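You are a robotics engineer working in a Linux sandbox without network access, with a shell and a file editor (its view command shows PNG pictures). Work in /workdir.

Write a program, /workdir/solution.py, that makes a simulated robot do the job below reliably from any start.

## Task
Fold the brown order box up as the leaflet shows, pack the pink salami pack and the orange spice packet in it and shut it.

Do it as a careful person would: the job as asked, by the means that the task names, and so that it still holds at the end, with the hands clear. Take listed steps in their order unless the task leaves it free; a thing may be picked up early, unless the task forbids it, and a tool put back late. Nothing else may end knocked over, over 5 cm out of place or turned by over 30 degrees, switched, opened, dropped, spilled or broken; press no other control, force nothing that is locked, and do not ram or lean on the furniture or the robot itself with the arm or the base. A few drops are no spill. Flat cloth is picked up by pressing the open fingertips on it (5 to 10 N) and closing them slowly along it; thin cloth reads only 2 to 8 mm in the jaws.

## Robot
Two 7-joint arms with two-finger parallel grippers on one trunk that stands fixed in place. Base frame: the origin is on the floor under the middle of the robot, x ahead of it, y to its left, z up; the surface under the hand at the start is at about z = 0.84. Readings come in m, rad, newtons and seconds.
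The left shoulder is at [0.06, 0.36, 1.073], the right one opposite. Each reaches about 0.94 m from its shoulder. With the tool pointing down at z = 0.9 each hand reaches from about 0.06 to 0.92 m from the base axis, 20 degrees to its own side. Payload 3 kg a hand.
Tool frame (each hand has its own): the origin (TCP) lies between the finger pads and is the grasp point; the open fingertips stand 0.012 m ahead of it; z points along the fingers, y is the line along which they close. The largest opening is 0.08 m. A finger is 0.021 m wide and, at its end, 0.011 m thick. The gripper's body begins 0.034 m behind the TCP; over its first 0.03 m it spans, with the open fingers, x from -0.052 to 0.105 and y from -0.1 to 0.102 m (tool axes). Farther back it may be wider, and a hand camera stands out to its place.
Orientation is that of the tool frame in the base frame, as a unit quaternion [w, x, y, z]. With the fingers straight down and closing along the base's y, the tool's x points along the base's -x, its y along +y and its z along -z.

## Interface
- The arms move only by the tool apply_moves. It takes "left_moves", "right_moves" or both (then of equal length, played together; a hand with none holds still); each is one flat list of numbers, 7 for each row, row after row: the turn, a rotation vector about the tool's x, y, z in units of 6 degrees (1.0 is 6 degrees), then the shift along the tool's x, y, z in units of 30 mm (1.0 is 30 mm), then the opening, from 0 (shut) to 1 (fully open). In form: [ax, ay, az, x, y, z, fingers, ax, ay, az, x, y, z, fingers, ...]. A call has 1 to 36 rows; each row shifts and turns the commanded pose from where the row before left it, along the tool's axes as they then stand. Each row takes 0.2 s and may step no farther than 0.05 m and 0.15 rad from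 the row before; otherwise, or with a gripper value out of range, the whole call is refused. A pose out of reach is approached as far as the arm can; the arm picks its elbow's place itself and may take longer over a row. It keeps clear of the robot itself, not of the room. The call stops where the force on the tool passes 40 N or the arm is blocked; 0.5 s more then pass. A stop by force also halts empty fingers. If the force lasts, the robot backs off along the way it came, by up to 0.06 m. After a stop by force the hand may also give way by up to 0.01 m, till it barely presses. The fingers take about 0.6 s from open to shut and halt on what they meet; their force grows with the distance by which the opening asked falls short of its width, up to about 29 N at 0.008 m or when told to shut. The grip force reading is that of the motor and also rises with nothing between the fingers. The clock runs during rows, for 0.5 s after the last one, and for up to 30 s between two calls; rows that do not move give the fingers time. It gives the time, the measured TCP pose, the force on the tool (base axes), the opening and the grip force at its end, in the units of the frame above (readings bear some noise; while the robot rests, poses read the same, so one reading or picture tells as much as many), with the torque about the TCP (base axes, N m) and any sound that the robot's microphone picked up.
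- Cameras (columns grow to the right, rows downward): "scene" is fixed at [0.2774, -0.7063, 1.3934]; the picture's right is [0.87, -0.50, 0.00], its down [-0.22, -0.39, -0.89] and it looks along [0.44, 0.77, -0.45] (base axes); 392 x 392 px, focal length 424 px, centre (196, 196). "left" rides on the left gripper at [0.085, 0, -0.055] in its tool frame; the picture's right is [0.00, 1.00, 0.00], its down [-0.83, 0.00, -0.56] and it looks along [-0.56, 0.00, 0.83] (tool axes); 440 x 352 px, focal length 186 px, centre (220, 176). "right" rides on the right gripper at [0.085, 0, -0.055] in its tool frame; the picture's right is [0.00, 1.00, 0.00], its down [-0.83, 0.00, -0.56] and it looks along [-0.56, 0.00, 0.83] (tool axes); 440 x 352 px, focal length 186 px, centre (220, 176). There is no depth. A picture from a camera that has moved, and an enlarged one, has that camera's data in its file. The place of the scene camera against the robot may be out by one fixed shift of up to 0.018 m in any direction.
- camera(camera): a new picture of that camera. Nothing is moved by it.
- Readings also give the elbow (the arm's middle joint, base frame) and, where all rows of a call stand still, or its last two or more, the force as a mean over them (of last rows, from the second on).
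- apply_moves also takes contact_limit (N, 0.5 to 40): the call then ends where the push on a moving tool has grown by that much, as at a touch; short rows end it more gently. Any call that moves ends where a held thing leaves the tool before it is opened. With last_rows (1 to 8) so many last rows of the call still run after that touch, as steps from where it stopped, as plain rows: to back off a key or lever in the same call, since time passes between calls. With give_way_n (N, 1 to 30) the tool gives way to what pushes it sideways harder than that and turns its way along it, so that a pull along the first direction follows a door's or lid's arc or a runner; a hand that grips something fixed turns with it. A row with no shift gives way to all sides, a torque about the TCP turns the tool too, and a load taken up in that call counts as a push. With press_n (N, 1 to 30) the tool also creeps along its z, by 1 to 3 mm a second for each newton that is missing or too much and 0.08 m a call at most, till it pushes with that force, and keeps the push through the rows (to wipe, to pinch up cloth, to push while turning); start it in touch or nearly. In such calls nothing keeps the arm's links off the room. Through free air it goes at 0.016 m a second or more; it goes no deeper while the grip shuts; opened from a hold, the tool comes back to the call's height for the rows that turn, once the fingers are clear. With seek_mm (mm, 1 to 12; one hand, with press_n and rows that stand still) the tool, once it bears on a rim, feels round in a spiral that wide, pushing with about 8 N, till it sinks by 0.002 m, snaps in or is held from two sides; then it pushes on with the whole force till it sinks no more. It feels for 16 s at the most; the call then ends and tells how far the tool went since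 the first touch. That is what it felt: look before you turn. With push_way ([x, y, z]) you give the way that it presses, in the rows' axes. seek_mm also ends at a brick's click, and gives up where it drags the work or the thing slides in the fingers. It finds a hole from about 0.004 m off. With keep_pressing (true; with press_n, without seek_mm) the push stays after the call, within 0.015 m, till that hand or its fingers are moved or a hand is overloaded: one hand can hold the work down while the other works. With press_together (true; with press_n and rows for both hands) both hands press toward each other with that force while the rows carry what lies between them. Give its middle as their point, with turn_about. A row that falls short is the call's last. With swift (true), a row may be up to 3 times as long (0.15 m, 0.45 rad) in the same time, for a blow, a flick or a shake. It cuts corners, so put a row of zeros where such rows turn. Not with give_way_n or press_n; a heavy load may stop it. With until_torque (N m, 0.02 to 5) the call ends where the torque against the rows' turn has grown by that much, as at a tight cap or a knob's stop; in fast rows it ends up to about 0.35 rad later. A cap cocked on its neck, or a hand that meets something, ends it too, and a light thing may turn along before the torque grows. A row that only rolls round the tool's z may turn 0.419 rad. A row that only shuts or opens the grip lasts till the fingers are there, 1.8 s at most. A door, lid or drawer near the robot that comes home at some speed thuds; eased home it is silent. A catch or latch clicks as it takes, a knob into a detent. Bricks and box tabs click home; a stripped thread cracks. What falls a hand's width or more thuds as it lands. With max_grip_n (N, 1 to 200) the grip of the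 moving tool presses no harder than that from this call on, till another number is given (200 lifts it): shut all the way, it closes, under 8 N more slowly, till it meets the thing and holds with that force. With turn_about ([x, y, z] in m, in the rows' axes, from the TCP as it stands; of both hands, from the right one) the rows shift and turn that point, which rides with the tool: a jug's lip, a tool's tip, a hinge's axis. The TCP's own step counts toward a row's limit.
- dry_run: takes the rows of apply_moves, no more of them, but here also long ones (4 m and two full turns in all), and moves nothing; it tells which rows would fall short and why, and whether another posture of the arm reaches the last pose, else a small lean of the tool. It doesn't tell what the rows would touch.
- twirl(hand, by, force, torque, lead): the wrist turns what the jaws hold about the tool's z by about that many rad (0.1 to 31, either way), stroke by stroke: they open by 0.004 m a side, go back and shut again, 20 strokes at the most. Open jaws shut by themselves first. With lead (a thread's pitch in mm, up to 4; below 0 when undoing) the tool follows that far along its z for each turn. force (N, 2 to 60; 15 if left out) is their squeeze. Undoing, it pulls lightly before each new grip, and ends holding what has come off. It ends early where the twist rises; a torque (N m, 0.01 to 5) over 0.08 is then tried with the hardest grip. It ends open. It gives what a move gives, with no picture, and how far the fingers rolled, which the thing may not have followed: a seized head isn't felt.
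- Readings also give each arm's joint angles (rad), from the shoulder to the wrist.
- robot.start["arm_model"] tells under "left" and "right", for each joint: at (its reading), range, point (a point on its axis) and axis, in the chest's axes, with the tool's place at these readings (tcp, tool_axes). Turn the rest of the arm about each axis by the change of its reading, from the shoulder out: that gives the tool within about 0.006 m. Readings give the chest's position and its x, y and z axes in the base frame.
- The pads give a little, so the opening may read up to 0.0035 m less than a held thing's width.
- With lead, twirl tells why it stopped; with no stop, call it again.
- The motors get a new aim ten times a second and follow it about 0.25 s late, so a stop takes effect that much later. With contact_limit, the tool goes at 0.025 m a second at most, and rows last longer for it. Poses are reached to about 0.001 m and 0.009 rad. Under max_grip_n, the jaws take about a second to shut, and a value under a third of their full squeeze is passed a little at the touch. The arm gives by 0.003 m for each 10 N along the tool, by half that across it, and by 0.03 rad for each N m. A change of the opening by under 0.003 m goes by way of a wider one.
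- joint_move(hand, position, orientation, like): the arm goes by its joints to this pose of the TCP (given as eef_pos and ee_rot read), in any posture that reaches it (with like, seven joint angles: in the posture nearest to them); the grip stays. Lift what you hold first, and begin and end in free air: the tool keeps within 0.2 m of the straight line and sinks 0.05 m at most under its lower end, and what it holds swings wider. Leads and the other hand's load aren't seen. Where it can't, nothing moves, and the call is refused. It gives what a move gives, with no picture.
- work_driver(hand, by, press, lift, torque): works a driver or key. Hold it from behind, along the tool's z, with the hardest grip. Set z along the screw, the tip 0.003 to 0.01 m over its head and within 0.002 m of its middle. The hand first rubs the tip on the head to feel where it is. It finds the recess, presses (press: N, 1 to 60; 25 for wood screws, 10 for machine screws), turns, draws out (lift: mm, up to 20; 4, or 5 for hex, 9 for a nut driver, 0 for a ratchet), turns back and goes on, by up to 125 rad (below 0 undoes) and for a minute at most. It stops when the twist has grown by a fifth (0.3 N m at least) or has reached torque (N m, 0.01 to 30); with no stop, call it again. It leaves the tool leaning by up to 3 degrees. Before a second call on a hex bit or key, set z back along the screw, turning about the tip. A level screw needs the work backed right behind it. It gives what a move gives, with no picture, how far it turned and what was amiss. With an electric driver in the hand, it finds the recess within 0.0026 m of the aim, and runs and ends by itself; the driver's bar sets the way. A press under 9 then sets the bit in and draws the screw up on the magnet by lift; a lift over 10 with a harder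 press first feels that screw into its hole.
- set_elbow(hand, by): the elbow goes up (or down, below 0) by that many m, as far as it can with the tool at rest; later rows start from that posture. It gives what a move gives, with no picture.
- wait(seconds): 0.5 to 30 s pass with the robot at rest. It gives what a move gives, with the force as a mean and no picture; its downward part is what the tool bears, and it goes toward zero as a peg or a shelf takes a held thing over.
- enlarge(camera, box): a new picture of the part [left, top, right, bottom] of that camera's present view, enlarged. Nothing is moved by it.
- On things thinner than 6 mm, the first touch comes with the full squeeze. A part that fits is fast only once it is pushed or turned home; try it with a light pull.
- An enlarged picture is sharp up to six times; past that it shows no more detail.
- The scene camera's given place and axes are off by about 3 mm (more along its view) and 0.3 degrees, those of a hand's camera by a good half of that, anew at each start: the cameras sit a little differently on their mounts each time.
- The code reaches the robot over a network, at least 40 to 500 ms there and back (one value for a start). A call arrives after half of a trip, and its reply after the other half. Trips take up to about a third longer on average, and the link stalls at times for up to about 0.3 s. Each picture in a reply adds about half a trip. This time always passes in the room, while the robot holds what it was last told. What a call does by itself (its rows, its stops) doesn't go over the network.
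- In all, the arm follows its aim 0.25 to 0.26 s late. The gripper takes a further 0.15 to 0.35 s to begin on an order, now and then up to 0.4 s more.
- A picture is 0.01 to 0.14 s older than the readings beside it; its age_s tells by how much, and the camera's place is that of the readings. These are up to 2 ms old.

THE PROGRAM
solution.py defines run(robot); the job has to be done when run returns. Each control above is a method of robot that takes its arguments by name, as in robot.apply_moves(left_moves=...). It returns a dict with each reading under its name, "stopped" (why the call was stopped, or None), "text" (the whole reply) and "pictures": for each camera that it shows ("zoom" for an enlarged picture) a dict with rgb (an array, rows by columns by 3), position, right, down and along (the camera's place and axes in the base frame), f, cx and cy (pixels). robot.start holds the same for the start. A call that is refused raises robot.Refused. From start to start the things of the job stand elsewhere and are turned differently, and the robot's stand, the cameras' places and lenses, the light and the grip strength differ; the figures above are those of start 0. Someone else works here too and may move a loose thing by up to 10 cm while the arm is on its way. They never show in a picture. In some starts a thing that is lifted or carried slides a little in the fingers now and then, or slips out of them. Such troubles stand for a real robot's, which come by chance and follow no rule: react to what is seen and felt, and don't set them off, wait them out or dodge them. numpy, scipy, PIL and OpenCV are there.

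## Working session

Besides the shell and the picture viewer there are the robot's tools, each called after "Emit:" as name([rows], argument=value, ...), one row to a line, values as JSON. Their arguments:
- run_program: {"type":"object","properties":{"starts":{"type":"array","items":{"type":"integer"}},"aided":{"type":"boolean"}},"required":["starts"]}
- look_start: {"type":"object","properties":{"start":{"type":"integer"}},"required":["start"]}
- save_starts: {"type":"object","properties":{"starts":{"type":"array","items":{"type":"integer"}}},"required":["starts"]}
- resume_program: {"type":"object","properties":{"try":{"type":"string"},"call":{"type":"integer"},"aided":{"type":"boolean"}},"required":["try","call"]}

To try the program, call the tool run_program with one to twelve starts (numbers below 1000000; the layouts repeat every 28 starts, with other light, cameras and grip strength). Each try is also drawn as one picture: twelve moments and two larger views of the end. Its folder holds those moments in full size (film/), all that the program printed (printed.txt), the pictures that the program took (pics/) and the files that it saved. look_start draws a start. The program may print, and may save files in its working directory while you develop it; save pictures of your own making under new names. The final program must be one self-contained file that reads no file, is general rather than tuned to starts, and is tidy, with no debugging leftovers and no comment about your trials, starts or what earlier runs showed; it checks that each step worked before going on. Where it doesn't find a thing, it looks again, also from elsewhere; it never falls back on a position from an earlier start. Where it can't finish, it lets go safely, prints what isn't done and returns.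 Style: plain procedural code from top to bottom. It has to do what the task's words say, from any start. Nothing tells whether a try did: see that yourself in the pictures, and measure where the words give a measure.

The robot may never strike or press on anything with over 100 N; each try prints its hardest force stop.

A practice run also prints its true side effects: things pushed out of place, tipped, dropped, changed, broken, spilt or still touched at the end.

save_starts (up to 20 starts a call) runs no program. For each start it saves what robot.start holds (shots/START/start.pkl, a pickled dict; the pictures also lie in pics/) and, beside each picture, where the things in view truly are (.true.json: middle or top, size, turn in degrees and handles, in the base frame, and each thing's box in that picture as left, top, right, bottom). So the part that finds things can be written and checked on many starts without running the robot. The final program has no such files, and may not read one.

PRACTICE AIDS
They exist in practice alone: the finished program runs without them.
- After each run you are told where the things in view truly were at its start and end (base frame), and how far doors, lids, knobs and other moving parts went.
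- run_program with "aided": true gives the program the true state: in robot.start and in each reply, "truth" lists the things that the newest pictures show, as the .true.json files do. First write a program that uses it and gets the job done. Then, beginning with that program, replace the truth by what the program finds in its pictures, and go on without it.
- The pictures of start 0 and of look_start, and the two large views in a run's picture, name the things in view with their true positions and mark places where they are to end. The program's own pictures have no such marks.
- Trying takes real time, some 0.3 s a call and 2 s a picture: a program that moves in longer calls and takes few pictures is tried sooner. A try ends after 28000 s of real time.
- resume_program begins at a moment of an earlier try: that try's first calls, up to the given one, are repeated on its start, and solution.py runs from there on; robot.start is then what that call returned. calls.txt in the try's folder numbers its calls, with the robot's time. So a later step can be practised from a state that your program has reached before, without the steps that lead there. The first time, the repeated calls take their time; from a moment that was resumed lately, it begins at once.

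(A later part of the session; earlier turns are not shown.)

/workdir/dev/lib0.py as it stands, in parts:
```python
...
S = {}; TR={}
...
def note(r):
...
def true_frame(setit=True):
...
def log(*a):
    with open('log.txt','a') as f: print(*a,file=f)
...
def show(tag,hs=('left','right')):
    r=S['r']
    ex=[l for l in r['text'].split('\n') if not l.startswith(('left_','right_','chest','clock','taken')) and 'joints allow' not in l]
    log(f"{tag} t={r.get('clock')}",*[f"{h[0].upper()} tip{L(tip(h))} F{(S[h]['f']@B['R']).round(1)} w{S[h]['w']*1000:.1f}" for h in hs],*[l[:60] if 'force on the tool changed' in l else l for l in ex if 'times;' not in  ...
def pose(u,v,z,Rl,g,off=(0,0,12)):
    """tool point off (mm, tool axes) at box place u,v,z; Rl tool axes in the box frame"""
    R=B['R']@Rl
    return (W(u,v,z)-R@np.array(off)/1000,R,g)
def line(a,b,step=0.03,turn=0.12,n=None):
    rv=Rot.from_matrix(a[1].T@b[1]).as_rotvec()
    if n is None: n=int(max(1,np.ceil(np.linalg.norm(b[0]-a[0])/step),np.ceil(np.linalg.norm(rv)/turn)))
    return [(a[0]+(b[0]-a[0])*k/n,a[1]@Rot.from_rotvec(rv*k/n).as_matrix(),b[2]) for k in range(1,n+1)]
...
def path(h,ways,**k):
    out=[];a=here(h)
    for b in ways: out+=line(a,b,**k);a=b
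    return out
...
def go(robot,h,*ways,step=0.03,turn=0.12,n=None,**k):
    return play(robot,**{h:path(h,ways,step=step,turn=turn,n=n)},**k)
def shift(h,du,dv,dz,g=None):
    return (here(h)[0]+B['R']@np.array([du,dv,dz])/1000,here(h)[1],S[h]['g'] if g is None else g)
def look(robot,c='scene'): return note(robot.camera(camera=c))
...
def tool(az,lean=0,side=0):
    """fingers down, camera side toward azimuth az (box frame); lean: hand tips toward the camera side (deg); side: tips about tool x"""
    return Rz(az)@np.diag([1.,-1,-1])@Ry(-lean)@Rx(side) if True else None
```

```bash
cd /workdir; ls; cat dev/lib0.py; cat dev/e.py; cat dev/last.sh dev/mont.py
```

```text
dev
pics
runs
shots
solution.py
start0
tmp
import numpy as np, cv2, time, pickle
from scipy.spatial.transform import Rotation as Rot
np.set_printoptions(precision=1, suppress=True, linewidth=200)
S = {}; TR={}
B = dict(c=np.array([0,0,0.84]),R=np.eye(3))
PIV={'front wall':(0,-46.4),'back wall':(0,46.4),'left outer wall':(-88.3,0),'right outer wall':(88.3,0)}
def Rz(a): return Rot.from_euler('z',a,degrees=True).as_matrix()
def Ry(a): return Rot.from_euler('y',a,degrees=True).as_matrix()
def Rx(a): return Rot.from_euler('x',a,degrees=True).as_matrix()
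DOWN=np.array([[-1.,0,0],[0,1,0],[0,0,-1]])
def note(r):
    for h in ('left','right'):
        if h+'_eef_pos' in r:
            q=r[h+'_ee_rot']
            S[h]=dict(p=np.array(r[h+'_eef_pos']),R=Rot.from_quat([q[1],q[2],q[3],q[0]]).as_matrix(),w=r[h+'_gripper_width'],f=np.array(r.get(h+'_mean force',r[h+'_ft_force'])),g=S.get(h,{}).get('g',r[h+'_gripper_width']/0.08),q=r[h+'_joint angles'],gf=r[h+'_grasp_force'])
    if 'truth' in r:
        tt=r['truth']
        tt=tt['things'] if isinstance(tt,dict) else tt
        for t in TR.values(): t['old']=True
        for t in tt: TR[t['name'].replace('brown order box ','')]=t
    S['r']=r
    return r
def true_frame(setit=True):
    b=TR['brown order box']; c=np.array(b['centre']); a=b['yaw']
    P=[];Q=[]
    for n,l in PIV.items():
        if n in TR and not TR[n].get('old'): P.append(l);Q.append(TR[n]['pivot'][:2])
    if len(P):
        Q=np.array(Q)-(np.array(P)/1000)@Rz(a)[:2,:2].T
        c[:2]=(Q.sum(0)+c[:2])/(len(P)+1)
    c[2]=0.84
    if setit: B['c']=c;B['R']=Rz(a)
    return c,a
def W(u,v,z): return B['c']+B['R']@np.array([u,v,z])/1000
def L(p): return (p-B['c'])@B['R']*1000
SH=lambda n:''.join(w[0] for w in n.split()).upper() if n not in('left wall top','right wall top') else n[0].upper()+'WT'
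def angs():
    s=' '.join(f"{SH(n)}={t['now']:.0f}" for n,t in sorted(TR.items()) if 'now' in t and not t.get('old') and abs(t['now'])>0.6)
    b=TR.get('brown order box')
    if b and not b.get('old'): s+=f" | box {L(np.array(b['centre']))} yaw {b['yaw']} tilt {b.get('tilt')}"
    return s
def log(*a):
    with open('log.txt','a') as f: print(*a,file=f)
def tip(h): return S[h]['p']+S[h]['R'][:,2]*0.012
def show(tag,hs=('left','right')):
    r=S['r']
    ex=[l for l in r['text'].split('\n') if not l.startswith(('left_','right_','chest','clock','taken')) and 'joints allow' not in l]
    log(f"{tag} t={r.get('clock')}",*[f"{h[0].upper()} tip{L(tip(h))} F{(S[h]['f']@B['R']).round(1)} w{S[h]['w']*1000:.1f}" for h in hs],*[l[:60] if 'force on the tool changed' in l else l for l in ex if 'times;' not in l],'|',angs())
def pose(u,v,z,Rl,g,off=(0,0,12)):
    """tool point off (mm, tool axes) at box place u,v,z; Rl tool axes in the box frame"""
    R=B['R']@Rl
    return (W(u,v,z)-R@np.array(off)/1000,R,g)
def line(a,b,step=0.03,turn=0.12,n=None):
    rv=Rot.from_matrix(a[1].T@b[1]).as_rotvec()
    if n is None: n=int(max(1,np.ceil(np.linalg.norm(b[0]-a[0])/step),np.ceil(np.linalg.norm(rv)/turn)))
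    return [(a[0]+(b[0]-a[0])*k/n,a[1]@Rot.from_rotvec(rv*k/n).as_matrix(),b[2]) for k in range(1,n+1)]
C={}
def meas(h): return (S[h]['p'],S[h]['R'],S[h]['g'])
def here(h): return C.get(h) or meas(h)
def path(h,ways,**k):
    out=[];a=here(h)
    for b in ways: out+=line(a,b,**k);a=b
    return out
def rows(a,ps):
    out=[]
    for b in ps:
        out+=list(Rot.from_matrix(a[1].T@b[1]).as_rotvec()/np.radians(6))+list(a[1].T@(b[0]-a[0])/0.03)+[min(1,max(0,b[2]))];a=b
    return [float(x) for x in out]
def play(robot,left=None,right=None,**k):
    P={h:list(p) for h,p in (('left',left),('right',right)) if p}
    n=max(len(p) for p in P.values())
    for p in P.values(): p+=[p[-1]]*(n-len(p))
    for i in range(0,n,36):
        r=robot.apply_moves(**{h+'_moves':rows(here(h) if i==0 else p[i-1],p[i:i+36]) for h,p in P.items()},**k)
        for h,p in P.items(): S[h]['g']=p[i:i+36][-1][2]
        note(r)
        for h,p in P.items():
            C[h]=p[i:i+36][-1]
            if r['stopped'] or 'out of reach' in r['text']: C[h]=meas(h)
            elif 'press_n' in k:
                m=meas(h); C[h]=(m[0]-S[h]['f']*np.array([.15,.15,.3])/1000,C[h][1],m[2])
        if r['stopped']: break
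    return r
def go(robot,h,*ways,step=0.03,turn=0.12,n=None,**k):
    return play(robot,**{h:path(h,ways,step=step,turn=turn,n=n)},**k)
def shift(h,du,dv,dz,g=None):
    return (here(h)[0]+B['R']@np.array([du,dv,dz])/1000,here(h)[1],S[h]['g'] if g is None else g)
def look(robot,c='scene'): return note(robot.camera(camera=c))
def zoom(robot,c,p,half=0.15):
    pic=LAST.get(c) if c=='scene' else None
    if pic is None: pic=LAST[c]=robot.camera(camera=c)['pictures'][c]
    d=p-pic['position'];z=d@pic['along'];x=pic['cx']+pic['f']*(d@pic['right'])/z;y=pic['cy']+pic['f']*(d@pic['down'])/z;s=pic['f']*half/z
    H,Wd=pic['rgb'].shape[:2]
    return note(robot.enlarge(camera=c,box=[int(max(0,x-s)),int(max(0,y-s)),int(min(Wd,x+s)),int(min(H,y+s))]))
LAST={}
def tool(az,lean=0,side=0):
    """fingers down, camera side toward azimuth az (box frame); lean: hand tips toward the camera side (deg); side: tips about tool x"""
    return Rz(az)@np.diag([1.,-1,-1])@Ry(-lean)@Rx(side) if True else None
def run(robot):
    note(robot.start); look(robot); true_frame()
    T=tool(-90); H=tool(0,lean=8); U=-50
    go(robot,'left',shift('left',0,-20,50))
    go(robot,'left',pose(U,-110,100,T,0),pose(U,-110,35,T,0))
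    go(robot,'right',pose(172,0,80,H,0.9),pose(172,0,12,H,0.9)); show('above')
    go(robot,'right',pose(172,0,-5,H,0.9),contact_limit=3,step=0.004)
    go(robot,'right',here('right'),n=5,press_n=25,keep_pressing=True); show('press R')
    for z in (20,12,7):
        go(robot,'left',pose(U,-40,35,T,0),pose(U,-20,30,T,0),pose(U,-5,z,T,0),step=0.006); note(robot.wait(seconds=1)); show('fold z%d'%z,['left'])
        go(robot,'left',pose(U,-20,30,T,0),pose(U,-90,35,T,0),step=0.008); note(robot.wait(seconds=1)); show('  rest',[])
    go(robot,'left',pose(U,-90,90,T,0),pose(U,-10,90,T,0),pose(U,-10,45,T,0))
    for a in (70,50,30,10):
        c,s=np.cos(np.radians(a)),np.sin(np.radians(a))
        go(robot,'left',pose(U,-46.4-48*c+9,max(48*s+2,5),T,0),step=0.006); note(robot.wait(seconds=1)); show('open %d'%a,['left'])
        go(robot,'left',pose(U,-40,48,T,0),pose(U,-10,48,T,0),step=0.008); note(robot.wait(seconds=1)); show('  rest',[])
        go(robot,'left',pose(U,-40,48,T,0),step=0.008)
R=$(ls -d /workdir/runs/* | tail -1); cat $(find $R -name log.txt) | cut -c1-260
import sys
from PIL import Image
# mont.py out cols scale rot files...
out,cols,sc,rot=sys.argv[1],int(sys.argv[2]),float(sys.argv[3]),int(sys.argv[4])
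ims=[Image.open(f).convert('RGB').rotate(rot if ('scene' not in f) else 0) for f in sys.argv[5:]]
w=int(max(i.width for i in ims)*sc);h=int(max(i.height for i in ims)*sc)
W=Image.new('RGB',(w*cols,h*((len(ims)+cols-1)//cols)))
for k,i in enumerate(ims): W.paste(i.resize((int(i.width*sc),int(i.height*sc)),Image.LANCZOS),(w*(k%cols),h*(k//cols)))
W.save(out)
```

```bash
cd /workdir; ls runs; ls runs/015_start14 runs/015_start14/*/ | head -60; cat shots/14/pics/000_scene.true.json
```

```text
003_start0
004_start14
005_start20
006_start20
007_start20
008_start20
009_start20
010_start14
011_start14
012_start14
013_start14
014_start14
015_start14
runs/015_start14:
calls.txt
film
film.png
log.txt
pics
printed.txt
solution.py

runs/015_start14/film/:
00_0s.png
01_15s.png
02_31s.png
03_42s.png
04_61s.png
05_72s.png
06_91s.png
07_101s.png
08_123s.png
09_141s.png
10_167s.png
11_177s.png

runs/015_start14/pics/:
063_scene.json
063_scene.png
{"time_s": 0.0, "things": [{"name": "brown order box", "centre": [0.607, 0.181, 0.841], "size": [0.176, 0.093, 0.003], "yaw": -86.0, "tilt": 0, "foot_top_z": [0.84, 0.843], "box": [106, 243, 201, 288]}, {"name": "pink salami pack", "centre": [0.621, -0.201, 0.853], "size": [0.11, 0.048, 0.018], "yaw": -22.0, "tilt": 0, "foot_top_z": [0.844, 0.862], "box": [230, 201, 269, 220]}, {"name": "brown order box inside", "top": [0.611, 0.181, 0.843], "size": [0.132, 0.066], "yaw": -86.0}, {"name": "orange spice packet", "centre": [0.662, -0.13, 0.852], "size": [0.085, 0.046, 0.017], "yaw": -31.0, "tilt": 0, "foot_top_z": [0.844, 0.861], "box": [207, 206, 237, 222]}, {"name": "small steel tray", "centre": [0.639, -0.165, 0.846], "size": [0.17, 0.17, 0.012], "yaw": -26.0, "tilt": 0, "foot_top_z": [0.84, 0.852], "box": [195, 201, 280, 230]}, {"name": "brown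 order box right inner wall", "centre": [0.619, -0.004, 0.841], "handles": [[0.621, -0.027, 0.841]], "moves": "turns", "axis": [-1.0, -0.07, 0.0], "pivot": [0.617, 0.025, 0.841], "now": -0.0, "shut_open": [90.0, 0.0], "box": [185, 227, 229, 242]}, {"name": "brown order box right wall top", "centre": [0.617, 0.028, 0.841], "moves": "turns", "axis": [-1.0, -0.07, 0.0], "pivot": [0.617, 0.032, 0.841], "now": -0.0, "shut_open": [90.0, 0.0], "box": [184, 234, 217, 243]}, {"name": "brown order box right front ear", "centre": [0.539, 0.071, 0.841], "handles": [[0.543, 0.057, 0.841]], "moves": "turns", "axis": [-1.0, -0.07, 0.0], "pivot": [0.535, 0.091, 0.841], "now": -0.0, "shut_open": [90.0, 0.0], "box": [202, 247, 229, 260]}, {"name": "brown order box left front ear", "centre": [0.525, 0.281, 0.841], "handles": [[0.528, 0.295, 0.841]], "moves": "turns", "axis": [1.0, 0.07, 0.0], "pivot": [0.524, 0.261, 0.841], "now": -0.0, "shut_open": [90.0, 0.0], "box": [133, 287, 174, 305]}, {"name": "brown order box right outer wall", "centre": [0.615, 0.062, 0.841], "moves": "turns", "axis": [-1.0, -0.07, 0.0], "pivot": [0.613, 0.093, 0.841], "now": -0.0, "shut_open": [90.0, 0.0], "box": [166, 235, 217, 253]}, {"name": "brown order box left outer wall", "centre": [0.599, 0.3, 0.841], "moves": "turns", "axis": [1.0, 0.07, 0.0], "pivot": [0.601, 0.269, 0.841], "now": -0.0, "shut_open": [90.0, 0.0], "box": [79, 274, 145, 304]}, {"name": "brown order box front wall", "centre": [0.531, 0.176, 0.841], "moves": "turns", "axis": [-0.07, 1.0, 0.0], "pivot": [0.561, 0.178, 0.841], "now": 0.0, "shut_open": [90.0, 0.0], "box": [146, 253, 226, 297]}, {"name": "brown order box left wall top", "centre": [0.597, 0.334, 0.841], "moves": "turns", "axis": [1.0, 0.07, 0.0], "pivot": [0.597, 0.33, 0.841], "now":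 -0.0, "shut_open": [90.0, 0.0], "box": [79, 288, 118, 304]}, {"name": "brown order box left inner wall", "centre": [0.595, 0.366, 0.841], "handles": [[0.594, 0.389, 0.841]], "moves": "turns", "axis": [1.0, 0.07, 0.0], "pivot": [0.597, 0.337, 0.841], "now": -0.0, "shut_open": [90.0, 0.0], "box": [50, 289, 116, 322]}, {"name": "brown order box right back ear", "centre": [0.689, 0.081, 0.841], "handles": [[0.687, 0.067, 0.841]], "moves": "turns", "axis": [-1.0, -0.07, 0.0], "pivot": [0.69, 0.101, 0.841], "now": 0.0, "shut_open": [90.0, 0.0], "box": [144, 234, 173, 244]}, {"name": "brown order box left back ear", "centre": [0.676, 0.291, 0.841], "handles": [[0.671, 0.305, 0.841]], "moves": "turns", "axis": [1.0, 0.07, 0.0], "pivot": [0.679, 0.271, 0.841], "now": 0.0, "shut_open": [90.0, 0.0], "box": [73, 266, 106, 282]}]}
```

```bash
cd /workdir; ls start0/pics pics shots/14/pics; cat runs/015_start14/printed.txt | head -40; sh dev/last.sh
```

```text
pics:

shots/14/pics:
000_left.json
000_left.png
000_left.true.json
000_right.json
000_right.png
000_right.true.json
000_scene.json
000_scene.png
000_scene.true.json

start0/pics:
000_left.json
000_left.png
000_right.json
000_right.png
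000_scene.json
000_scene.png
above t=105.0 L tip[ -50.8 -110.6   34.4] F[0.3 0.2 0.7] w0.0 R tip[171.4   0.7  12.3] F[-1.   0.7  0.6] w72.1 | FW=66 | box [-0.4  0.4  2. ] yaw -87.0 tilt 0
press R t=107.9 L tip[ -50.8 -110.8   34.4] F[-0.2  0.2  0.2] w0.0 R tip[170.9   1.5   4. ] F[ 4.5 -5.1 19.2] w72.1 | FW=66 | box [-1.3  1.5  2. ] yaw -87.0 tilt 0
fold z20 t=114.1 L tip[-50.3  -5.9  25.7] F[-0.9 -6.  14.5] w0.0 | FW=144 LFE=-16 RFE=-16 RIW=1 RWT=-1 | box [-0.6 15.5  1. ] yaw -91.0 tilt 0
  rest t=118.6 | FW=80 LFE=-3 RFE=-3 RIW=1 RWT=-1 | box [-0.6 15.5  2. ] yaw -91.0 tilt 0
fold z12 t=124.1 L tip[-49.8  -5.6  20.4] F[-2.1 -9.9 20.9] w0.0 | FW=146 LFE=-20 RFE=-20 RIW=1 RWT=-1 | box [-0.3 21.4  1. ] yaw -92.0 tilt 0
  rest t=128.6 | FW=83 LFE=-6 RFE=-6 RIW=1 RLW=1 RWT=-1 | box [-0.3 20.4  2. ] yaw -92.0 tilt 0
fold z7 t=134.3 L tip[-49.6  -5.4  17.3] F[-0.3 -9.8 22.5] w0.0 | FW=146 LFE=-21 RFE=-21 RIW=1 RWT=-1 | box [ 0.9 24.4  1. ] yaw -93.0 tilt 0
  rest t=139.2 | FW=85 LFE=-7 RFE=-7 RIW=1 RLW=1 RWT=-1 | box [ 0.9 24.4  2. ] yaw -93.0 tilt 0
open 70 t=144.9 L tip[-51.1 -55.5  48. ] F[-0.8 -0.4  1. ] w0.0 | FW=49 LFE=-7 RFE=-7 RIW=1 RLW=1 RWT=-1 | box [ 0.8 23.4  2. ] yaw -93.0 tilt 0
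  rest t=148.2 | FW=97 LFE=-7 RFE=-7 RIW=1 RWT=-1 | box [ 0.8 23.4  2. ] yaw -93.0 tilt 0
open 50 t=152.7 L tip[-50.6 -69.6  40. ] F[-0.3  0.5  1.1] w0.0 | FW=38 LFE=-5 RFE=-5 RIW=1 RLW=1 RWT=-1 | box [ 0.8 23.4  2. ] yaw -93.0 tilt 0
  rest t=156.4 | FW=98 LFE=-5 RFE=-5 RIW=1 RWT=-1 | box [ 0.9 25.4  2. ] yaw -93.0 tilt 0
open 30 t=161.7 L tip[-50.7 -80.5  27.3] F[0.6 0.1 0.9] w0.0 | FW=24 LFE=-2 RFE=-3 RIW=1 RLW=1 RWT=-1 | box [ 0.9 24.4  2. ] yaw -93.0 tilt 0
  rest t=166.0 | FW=48 LFE=-4 RFE=-4 RIW=1 RWT=-1 | box [ 0.9 24.4  2. ] yaw -93.0 tilt 0
open 10 t=171.5 L tip[-51.  -86.4  10.8] F[-0.1 -0.7  1. ] w0.0 | FW=7 LFE=-1 RFE=-1 RIW=1 RLW=1 RWT=-1 | box [ 0.9 24.4  2. ] yaw -93.0 tilt 0
  rest t=176.0 | FW=32 LFE=-4 RFE=-4 RIW=1 RWT=-1 | box [ 0.9 24.4  2. ] yaw -93.0 tilt 0
```

View /workdir/runs/015_start14/film.png

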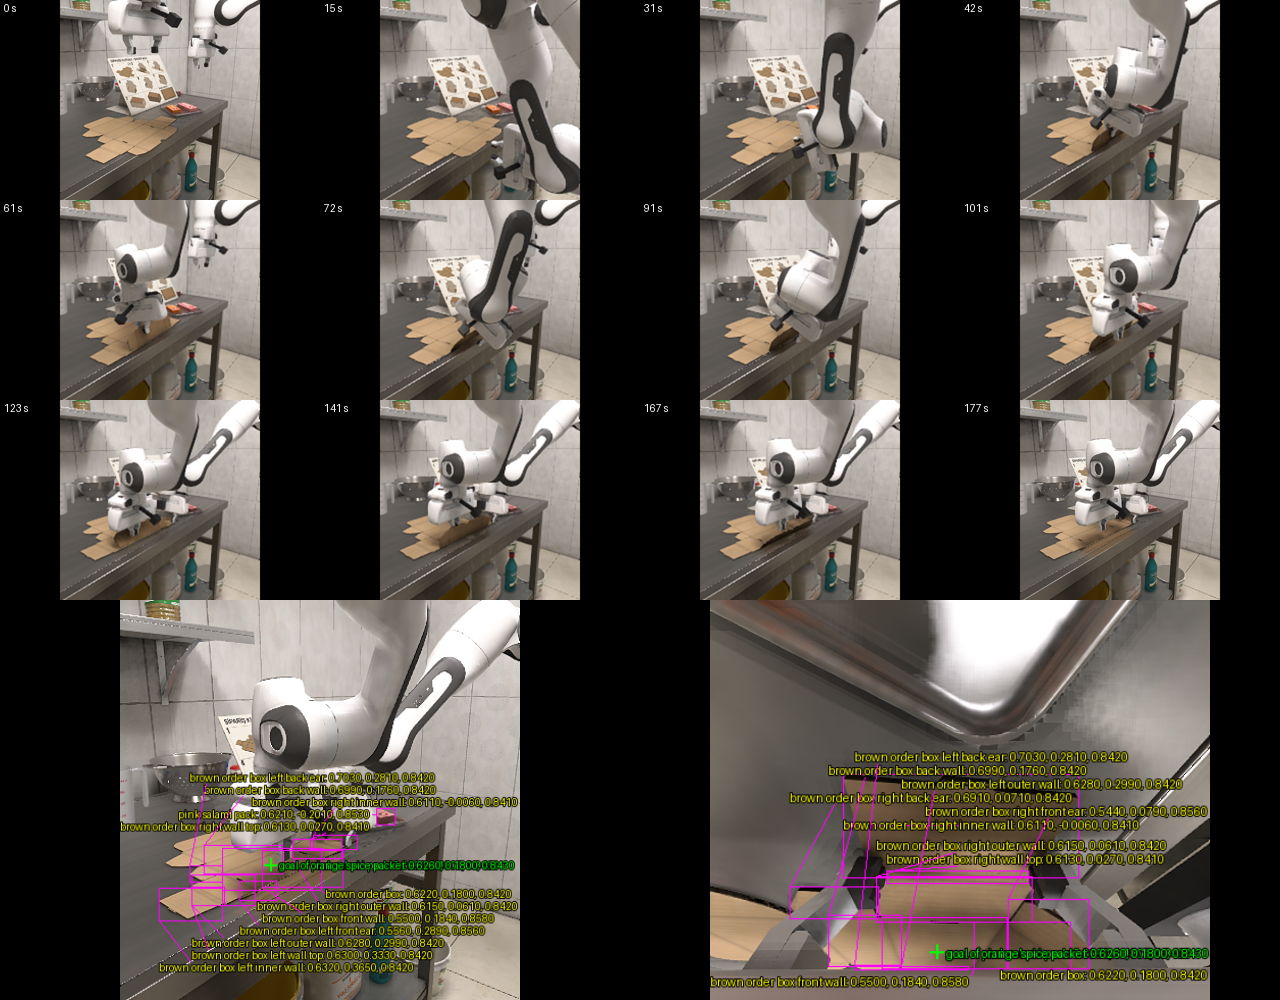

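View /workdir/start0/pics/000_left.png

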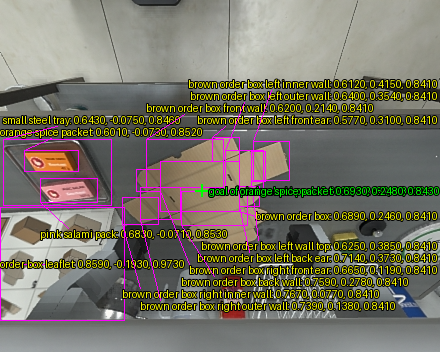

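```bash
cd /workdir; ls -la tmp | head -60; ls runs/003_start0/pics runs/004_start14/pics
```

```text
total 2736
drwxr-xr-x 2 agent agent    4096 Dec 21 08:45 .
drwxr-xr-x 8 agent agent    4096 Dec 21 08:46 ..
-rw-r--r-- 1 agent agent  757437 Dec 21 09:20 a.png
-rw-r--r-- 1 agent agent 2024439 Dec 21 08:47 b.png
-rw-r--r-- 1 agent agent     564 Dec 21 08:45 m.py
-rw-r--r-- 1 agent agent    1441 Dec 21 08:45 m2.py
runs/003_start0/pics:
000_left.json
000_left.png
000_right.json
000_right.png
000_scene.json
000_scene.png
002_right.json
002_right.png
003_zoom.json
003_zoom.png
004_zoom.json
004_zoom.png
005_zoom.json
005_zoom.png
006_zoom.json
006_zoom.png
008_left.json
008_left.png
009_zoom.json
009_zoom.png
010_zoom.json
010_zoom.png
014_zoom.json
014_zoom.png
015_right.json
015_right.png

runs/004_start14/pics:
000_left.json
000_left.png
000_right.json
000_right.png
000_scene.json
000_scene.png
015_scene.json
015_scene.png
016_zoom.json
016_zoom.png
026_zoom.json
026_zoom.png
027_left.json
027_left.png
```

```bash
cd /workdir; P=runs/003_start0/pics; python3 dev/mont.py tmp/a.png 3 1.2 180 $P/003_zoom.png $P/004_zoom.png $P/005_zoom.png $P/006_zoom.png $P/008_left.png $P/009_zoom.png
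```

```text
(no output)
```

View /workdir/tmp/a.png

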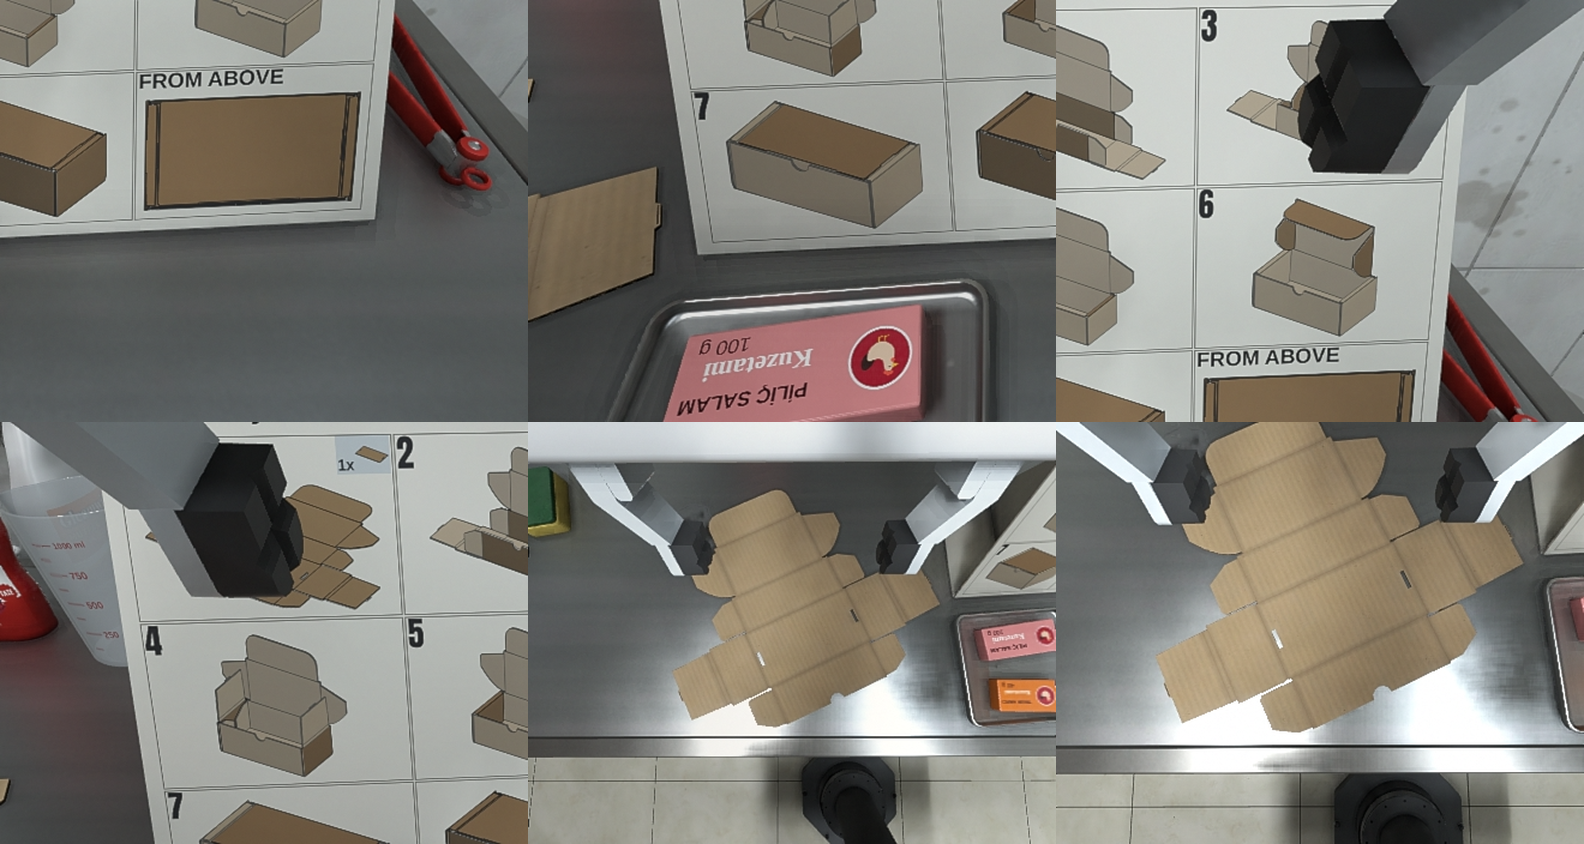

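```bash
cd /workdir; cat > dev/top.py <<'E'
import pickle,json,sys,numpy as np,cv2
def load(n):
    s=pickle.load(open(f'/workdir/shots/{n}/start.pkl','rb'))
    return s, s.get('pictures',s)
def truth(n):
    T={}
    for c in ('scene','right','left'):
        for t in json.load(open(f'/workdir/shots/{n}/pics/000_{c}.true.json'))['things']: T[t['name'].replace('brown order box ','')]=t
    return T
def proj(p,P):
    d=P-np.array(p['position']);z=d@np.array(p['along'])
    return np.stack([p['cx']+p['f']*(d@np.array(p['right']))/z,p['cy']+p['f']*(d@np.array(p['down']))/z],-1),z
if __name__=='__main__':
    ims=[]
    for n in map(int,sys.argv[1:]):
        s,pics=load(n);T=truth(n)
        xs=np.arange(1.15,0.35,-0.003);ys=np.arange(0.8,-0.45,-0.003)
        P=np.stack(np.broadcast_arrays(xs[:,None],ys[None],0.84),-1)
        out=np.zeros(P.shape[:2]+(3,),np.uint8);best=np.full(P.shape[:2],9.)
        for c in ('scene','left','right'):
            p=pics[c];uv,z=proj(p,P);h,w=p['rgb'].shape[:2]
            ok=(z>0)&(uv[...,0]>0)&(uv[...,0]<w-1)&(uv[...,1]>0)&(uv[...,1]<(h-1 if c=='scene' else 0.66*h))
            d=np.linalg.norm(P-np.array(p['position']),axis=-1)+(3 if c=='scene' else 0)
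            im=cv2.remap(np.ascontiguousarray(p['rgb']),uv[...,0].astype('f4'),uv[...,1].astype('f4'),1)
            m=ok&(d<best);out[m]=im[m];best[m]=d[m]
        for x in (0.5,0.85): cv2.line(out,(0,int((1.15-x)/.003)),(out.shape[1],int((1.15-x)/.003)),(0,255,0),1)
        cv2.line(out,(int(.8/.003),0),(int(.8/.003),300),(0,255,0),1)
        cv2.circle(out,(int((.8+.36)/.003),int((1.15-.06)/.003)),int(.8/.003),(255,0,0),1)
        cv2.putText(out,str(n),(5,20),0,0.7,(255,255,0),2);ims.append(out)
    while len(ims)%4: ims.append(ims[0]*0)
    cv2.imwrite('/workdir/tmp/a.png',np.vstack([np.hstack(ims[i:i+4]) for i in range(0,len(ims),4)])[...,::-1])
E
python3 dev/top.py 0 2 3 4 5 6 7 8 9 10 11 12 13 15 16 25
python3 - <<'E'
import sys;sys.path.insert(0,'/workdir/dev')
from top import *
for n in range(28):
    T=truth(n);b=T['brown order box'];t=T.get('small steel tray',{});l=T.get('leaflet') or T.get('order box leaflet') or [v for k,v in T.items() if 'leaflet' in k][:1]
    l=l[0] if isinstance(l,list) and l else l
    print(n,b['centre'][:2],b['yaw'],'tray',t.get('centre',[0,0])[:2],t.get('yaw'),'leaf',l and (l['centre'][:2],l['yaw']))
E
```

```text
0 [0.689, 0.246] -65.0 tray [0.643, -0.075] 94.0 leaf ([0.859, -0.193], -87.0)
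1 [0.251, 0.674] -41.0 tray [0.619, 0.264] -40.0 leaf ([0.737, 0.503], -45.0)
2 [0.622, 0.245] -69.0 tray [0.661, -0.165] -88.0 leaf ([0.865, -0.161], -90.0)
3 [0.714, 0.318] -63.0 tray [0.625, -0.087] -180.0 leaf ([0.877, -0.115], -90.0)
4 [0.624, 0.105] -106.0 tray [0, 0] None leaf []
5 [0.699, 0.232] -90.0 tray [0.639, -0.231] -45.0 leaf ([0.877, -0.165], -90.0)
6 [0.697, 0.297] -108.0 tray [0.687, -0.124] -102.0 leaf ([0.909, -0.103], -88.0)
7 [0.67, 0.27] -74.0 tray [0.717, -0.073] -98.0 leaf ([0.927, -0.115], -90.0)
8 [0.749, 0.277] 37.0 tray [0.645, -0.077] 46.0 leaf ([0.877, -0.065], -90.0)
9 [0.627, 0.342] -55.0 tray [0.648, -0.14] -113.0 leaf []
10 [0.712, 0.223] -69.0 tray [0.674, -0.223] -13.0 leaf []
11 [0.644, 0.262] -44.0 tray [0, 0] None leaf []
12 [0.65, 0.339] -83.0 tray [0.65, -0.156] 75.0 leaf []
13 [0.748, 0.149] 36.0 tray [0.629, -0.282] 93.0 leaf ([0.875, -0.199], -90.0)
14 [0.607, 0.181] -86.0 tray [0.639, -0.165] -26.0 leaf []
15 [0.689, 0.268] -86.0 tray [0.657, -0.197] 80.0 leaf ([0.912, -0.104], -92.0)
16 [0.668, 0.142] -76.0 tray [0.695, -0.299] -155.0 leaf []
17 [0.657, 0.246] -79.0 tray [0.678, -0.142] -49.0 leaf ([0.927, -0.165], -90.0)
18 [0.638, 0.327] -104.0 tray [0.652, -0.164] 158.0 leaf ([0.877, -0.115], -90.0)
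19 [0.618, 0.208] -53.0 tray [0.64, -0.147] 85.0 leaf []
20 [0.639, 0.192] -93.0 tray [0.665, -0.228] 77.0 leaf ([0.877, -0.215], -90.0)
21 [0.704, 0.385] -65.0 tray [0.634, -0.059] 22.0 leaf ([0.86, -0.047], -90.0)
22 [0.664, 0.378] -57.0 tray [0.641, -0.02] -173.0 leaf ([0.863, -0.054], -93.0)
23 [0.713, 0.236] -64.0 tray [0.757, -0.254] 179.0 leaf []
24 [0.679, 0.269] -87.0 tray [0.639, -0.113] 64.0 leaf ([0.877, -0.115], -90.0)
25 [0.739, 0.231] 35.0 tray [0.636, -0.223] 139.0 leaf ([0.877, -0.165], -90.0)
26 [0.611, 0.271] -88.0 tray [0, 0] None leaf []
27 [0.614, 0.18] -77.0 tray [0.657, -0.16] -104.0 leaf []
```

View /workdir/tmp/a.png

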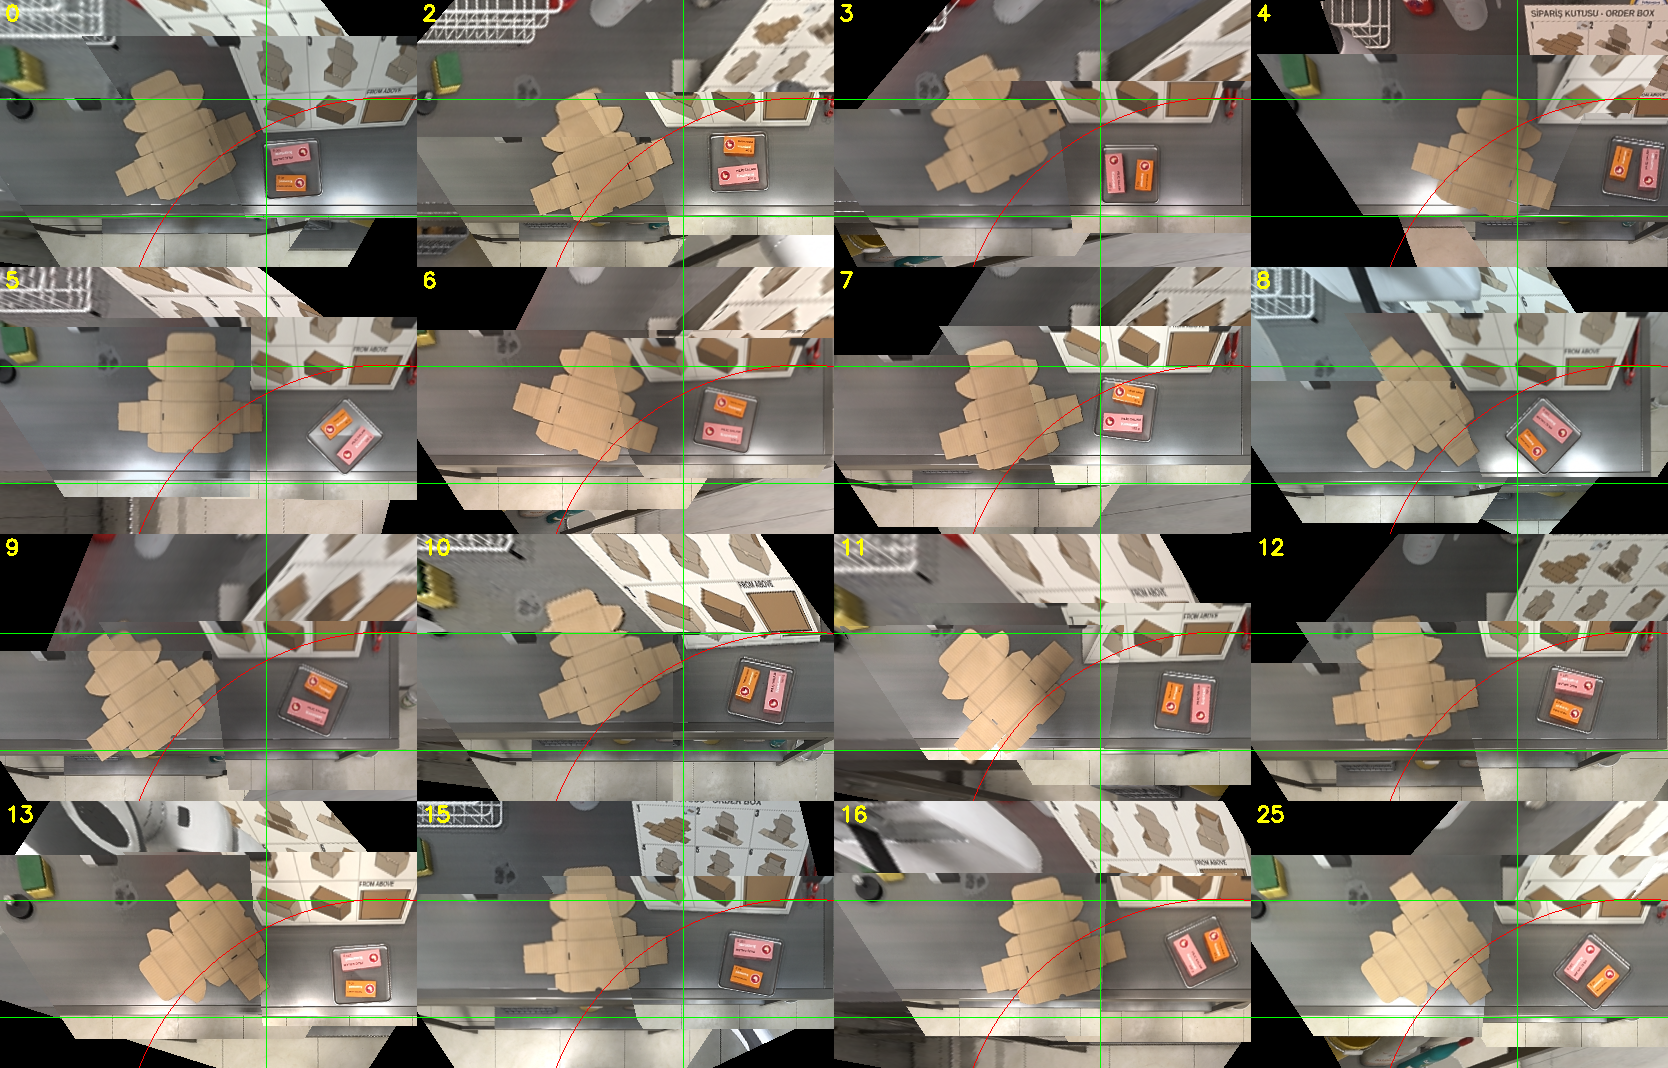

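```bash
cd /workdir; cat > dev/e.py <<'E'
def run(robot):
    note(robot.start); look(robot); true_frame()
    T=tool(-90)
    go(robot,'right',shift('right',100,-50,0))
    for (u,v) in ((-120,120),(0,220),(0,30),(-130,20),(120,120)):
        go(robot,'left',pose(u,v+20,170,tool(-90,lean=15),1)); r=note(robot.camera(camera='left'))
        log(u,v,true_frame(False),[ (n,t['pivot']) for n,t in TR.items() if 'pivot' in t and not t['old']])
        note(robot.enlarge(camera='left',box=[110,30,330,206]))
    # hand seen by the other hand
    go(robot,'left',pose(-150,0,200,tool(-90),1))
    go(robot,'right',pose(150,0,200,tool(-90),0.5))
    robot.enlarge(camera='scene',box=[100,50,300,250])
    go(robot,'left',pose(-120,0,200,tool(180),1))
    go(robot,'left',pose(-120,0,200,tool(180,lean=56),1))
    robot.camera(camera='left'); robot.enlarge(camera='left',box=[110,40,330,216])
    go(robot,'right',pose(150,0,200,tool(0),0.5))
    robot.camera(camera='left'); robot.enlarge(camera='left',box=[110,40,330,216]); show('end')
    pickle.dump(dict(S={h:S[h] for h in ('left','right')},B=B),open('s.pkl','wb'))
E
cat dev/lib0.py dev/e.py > solution.py
```

```text
(no output)
```

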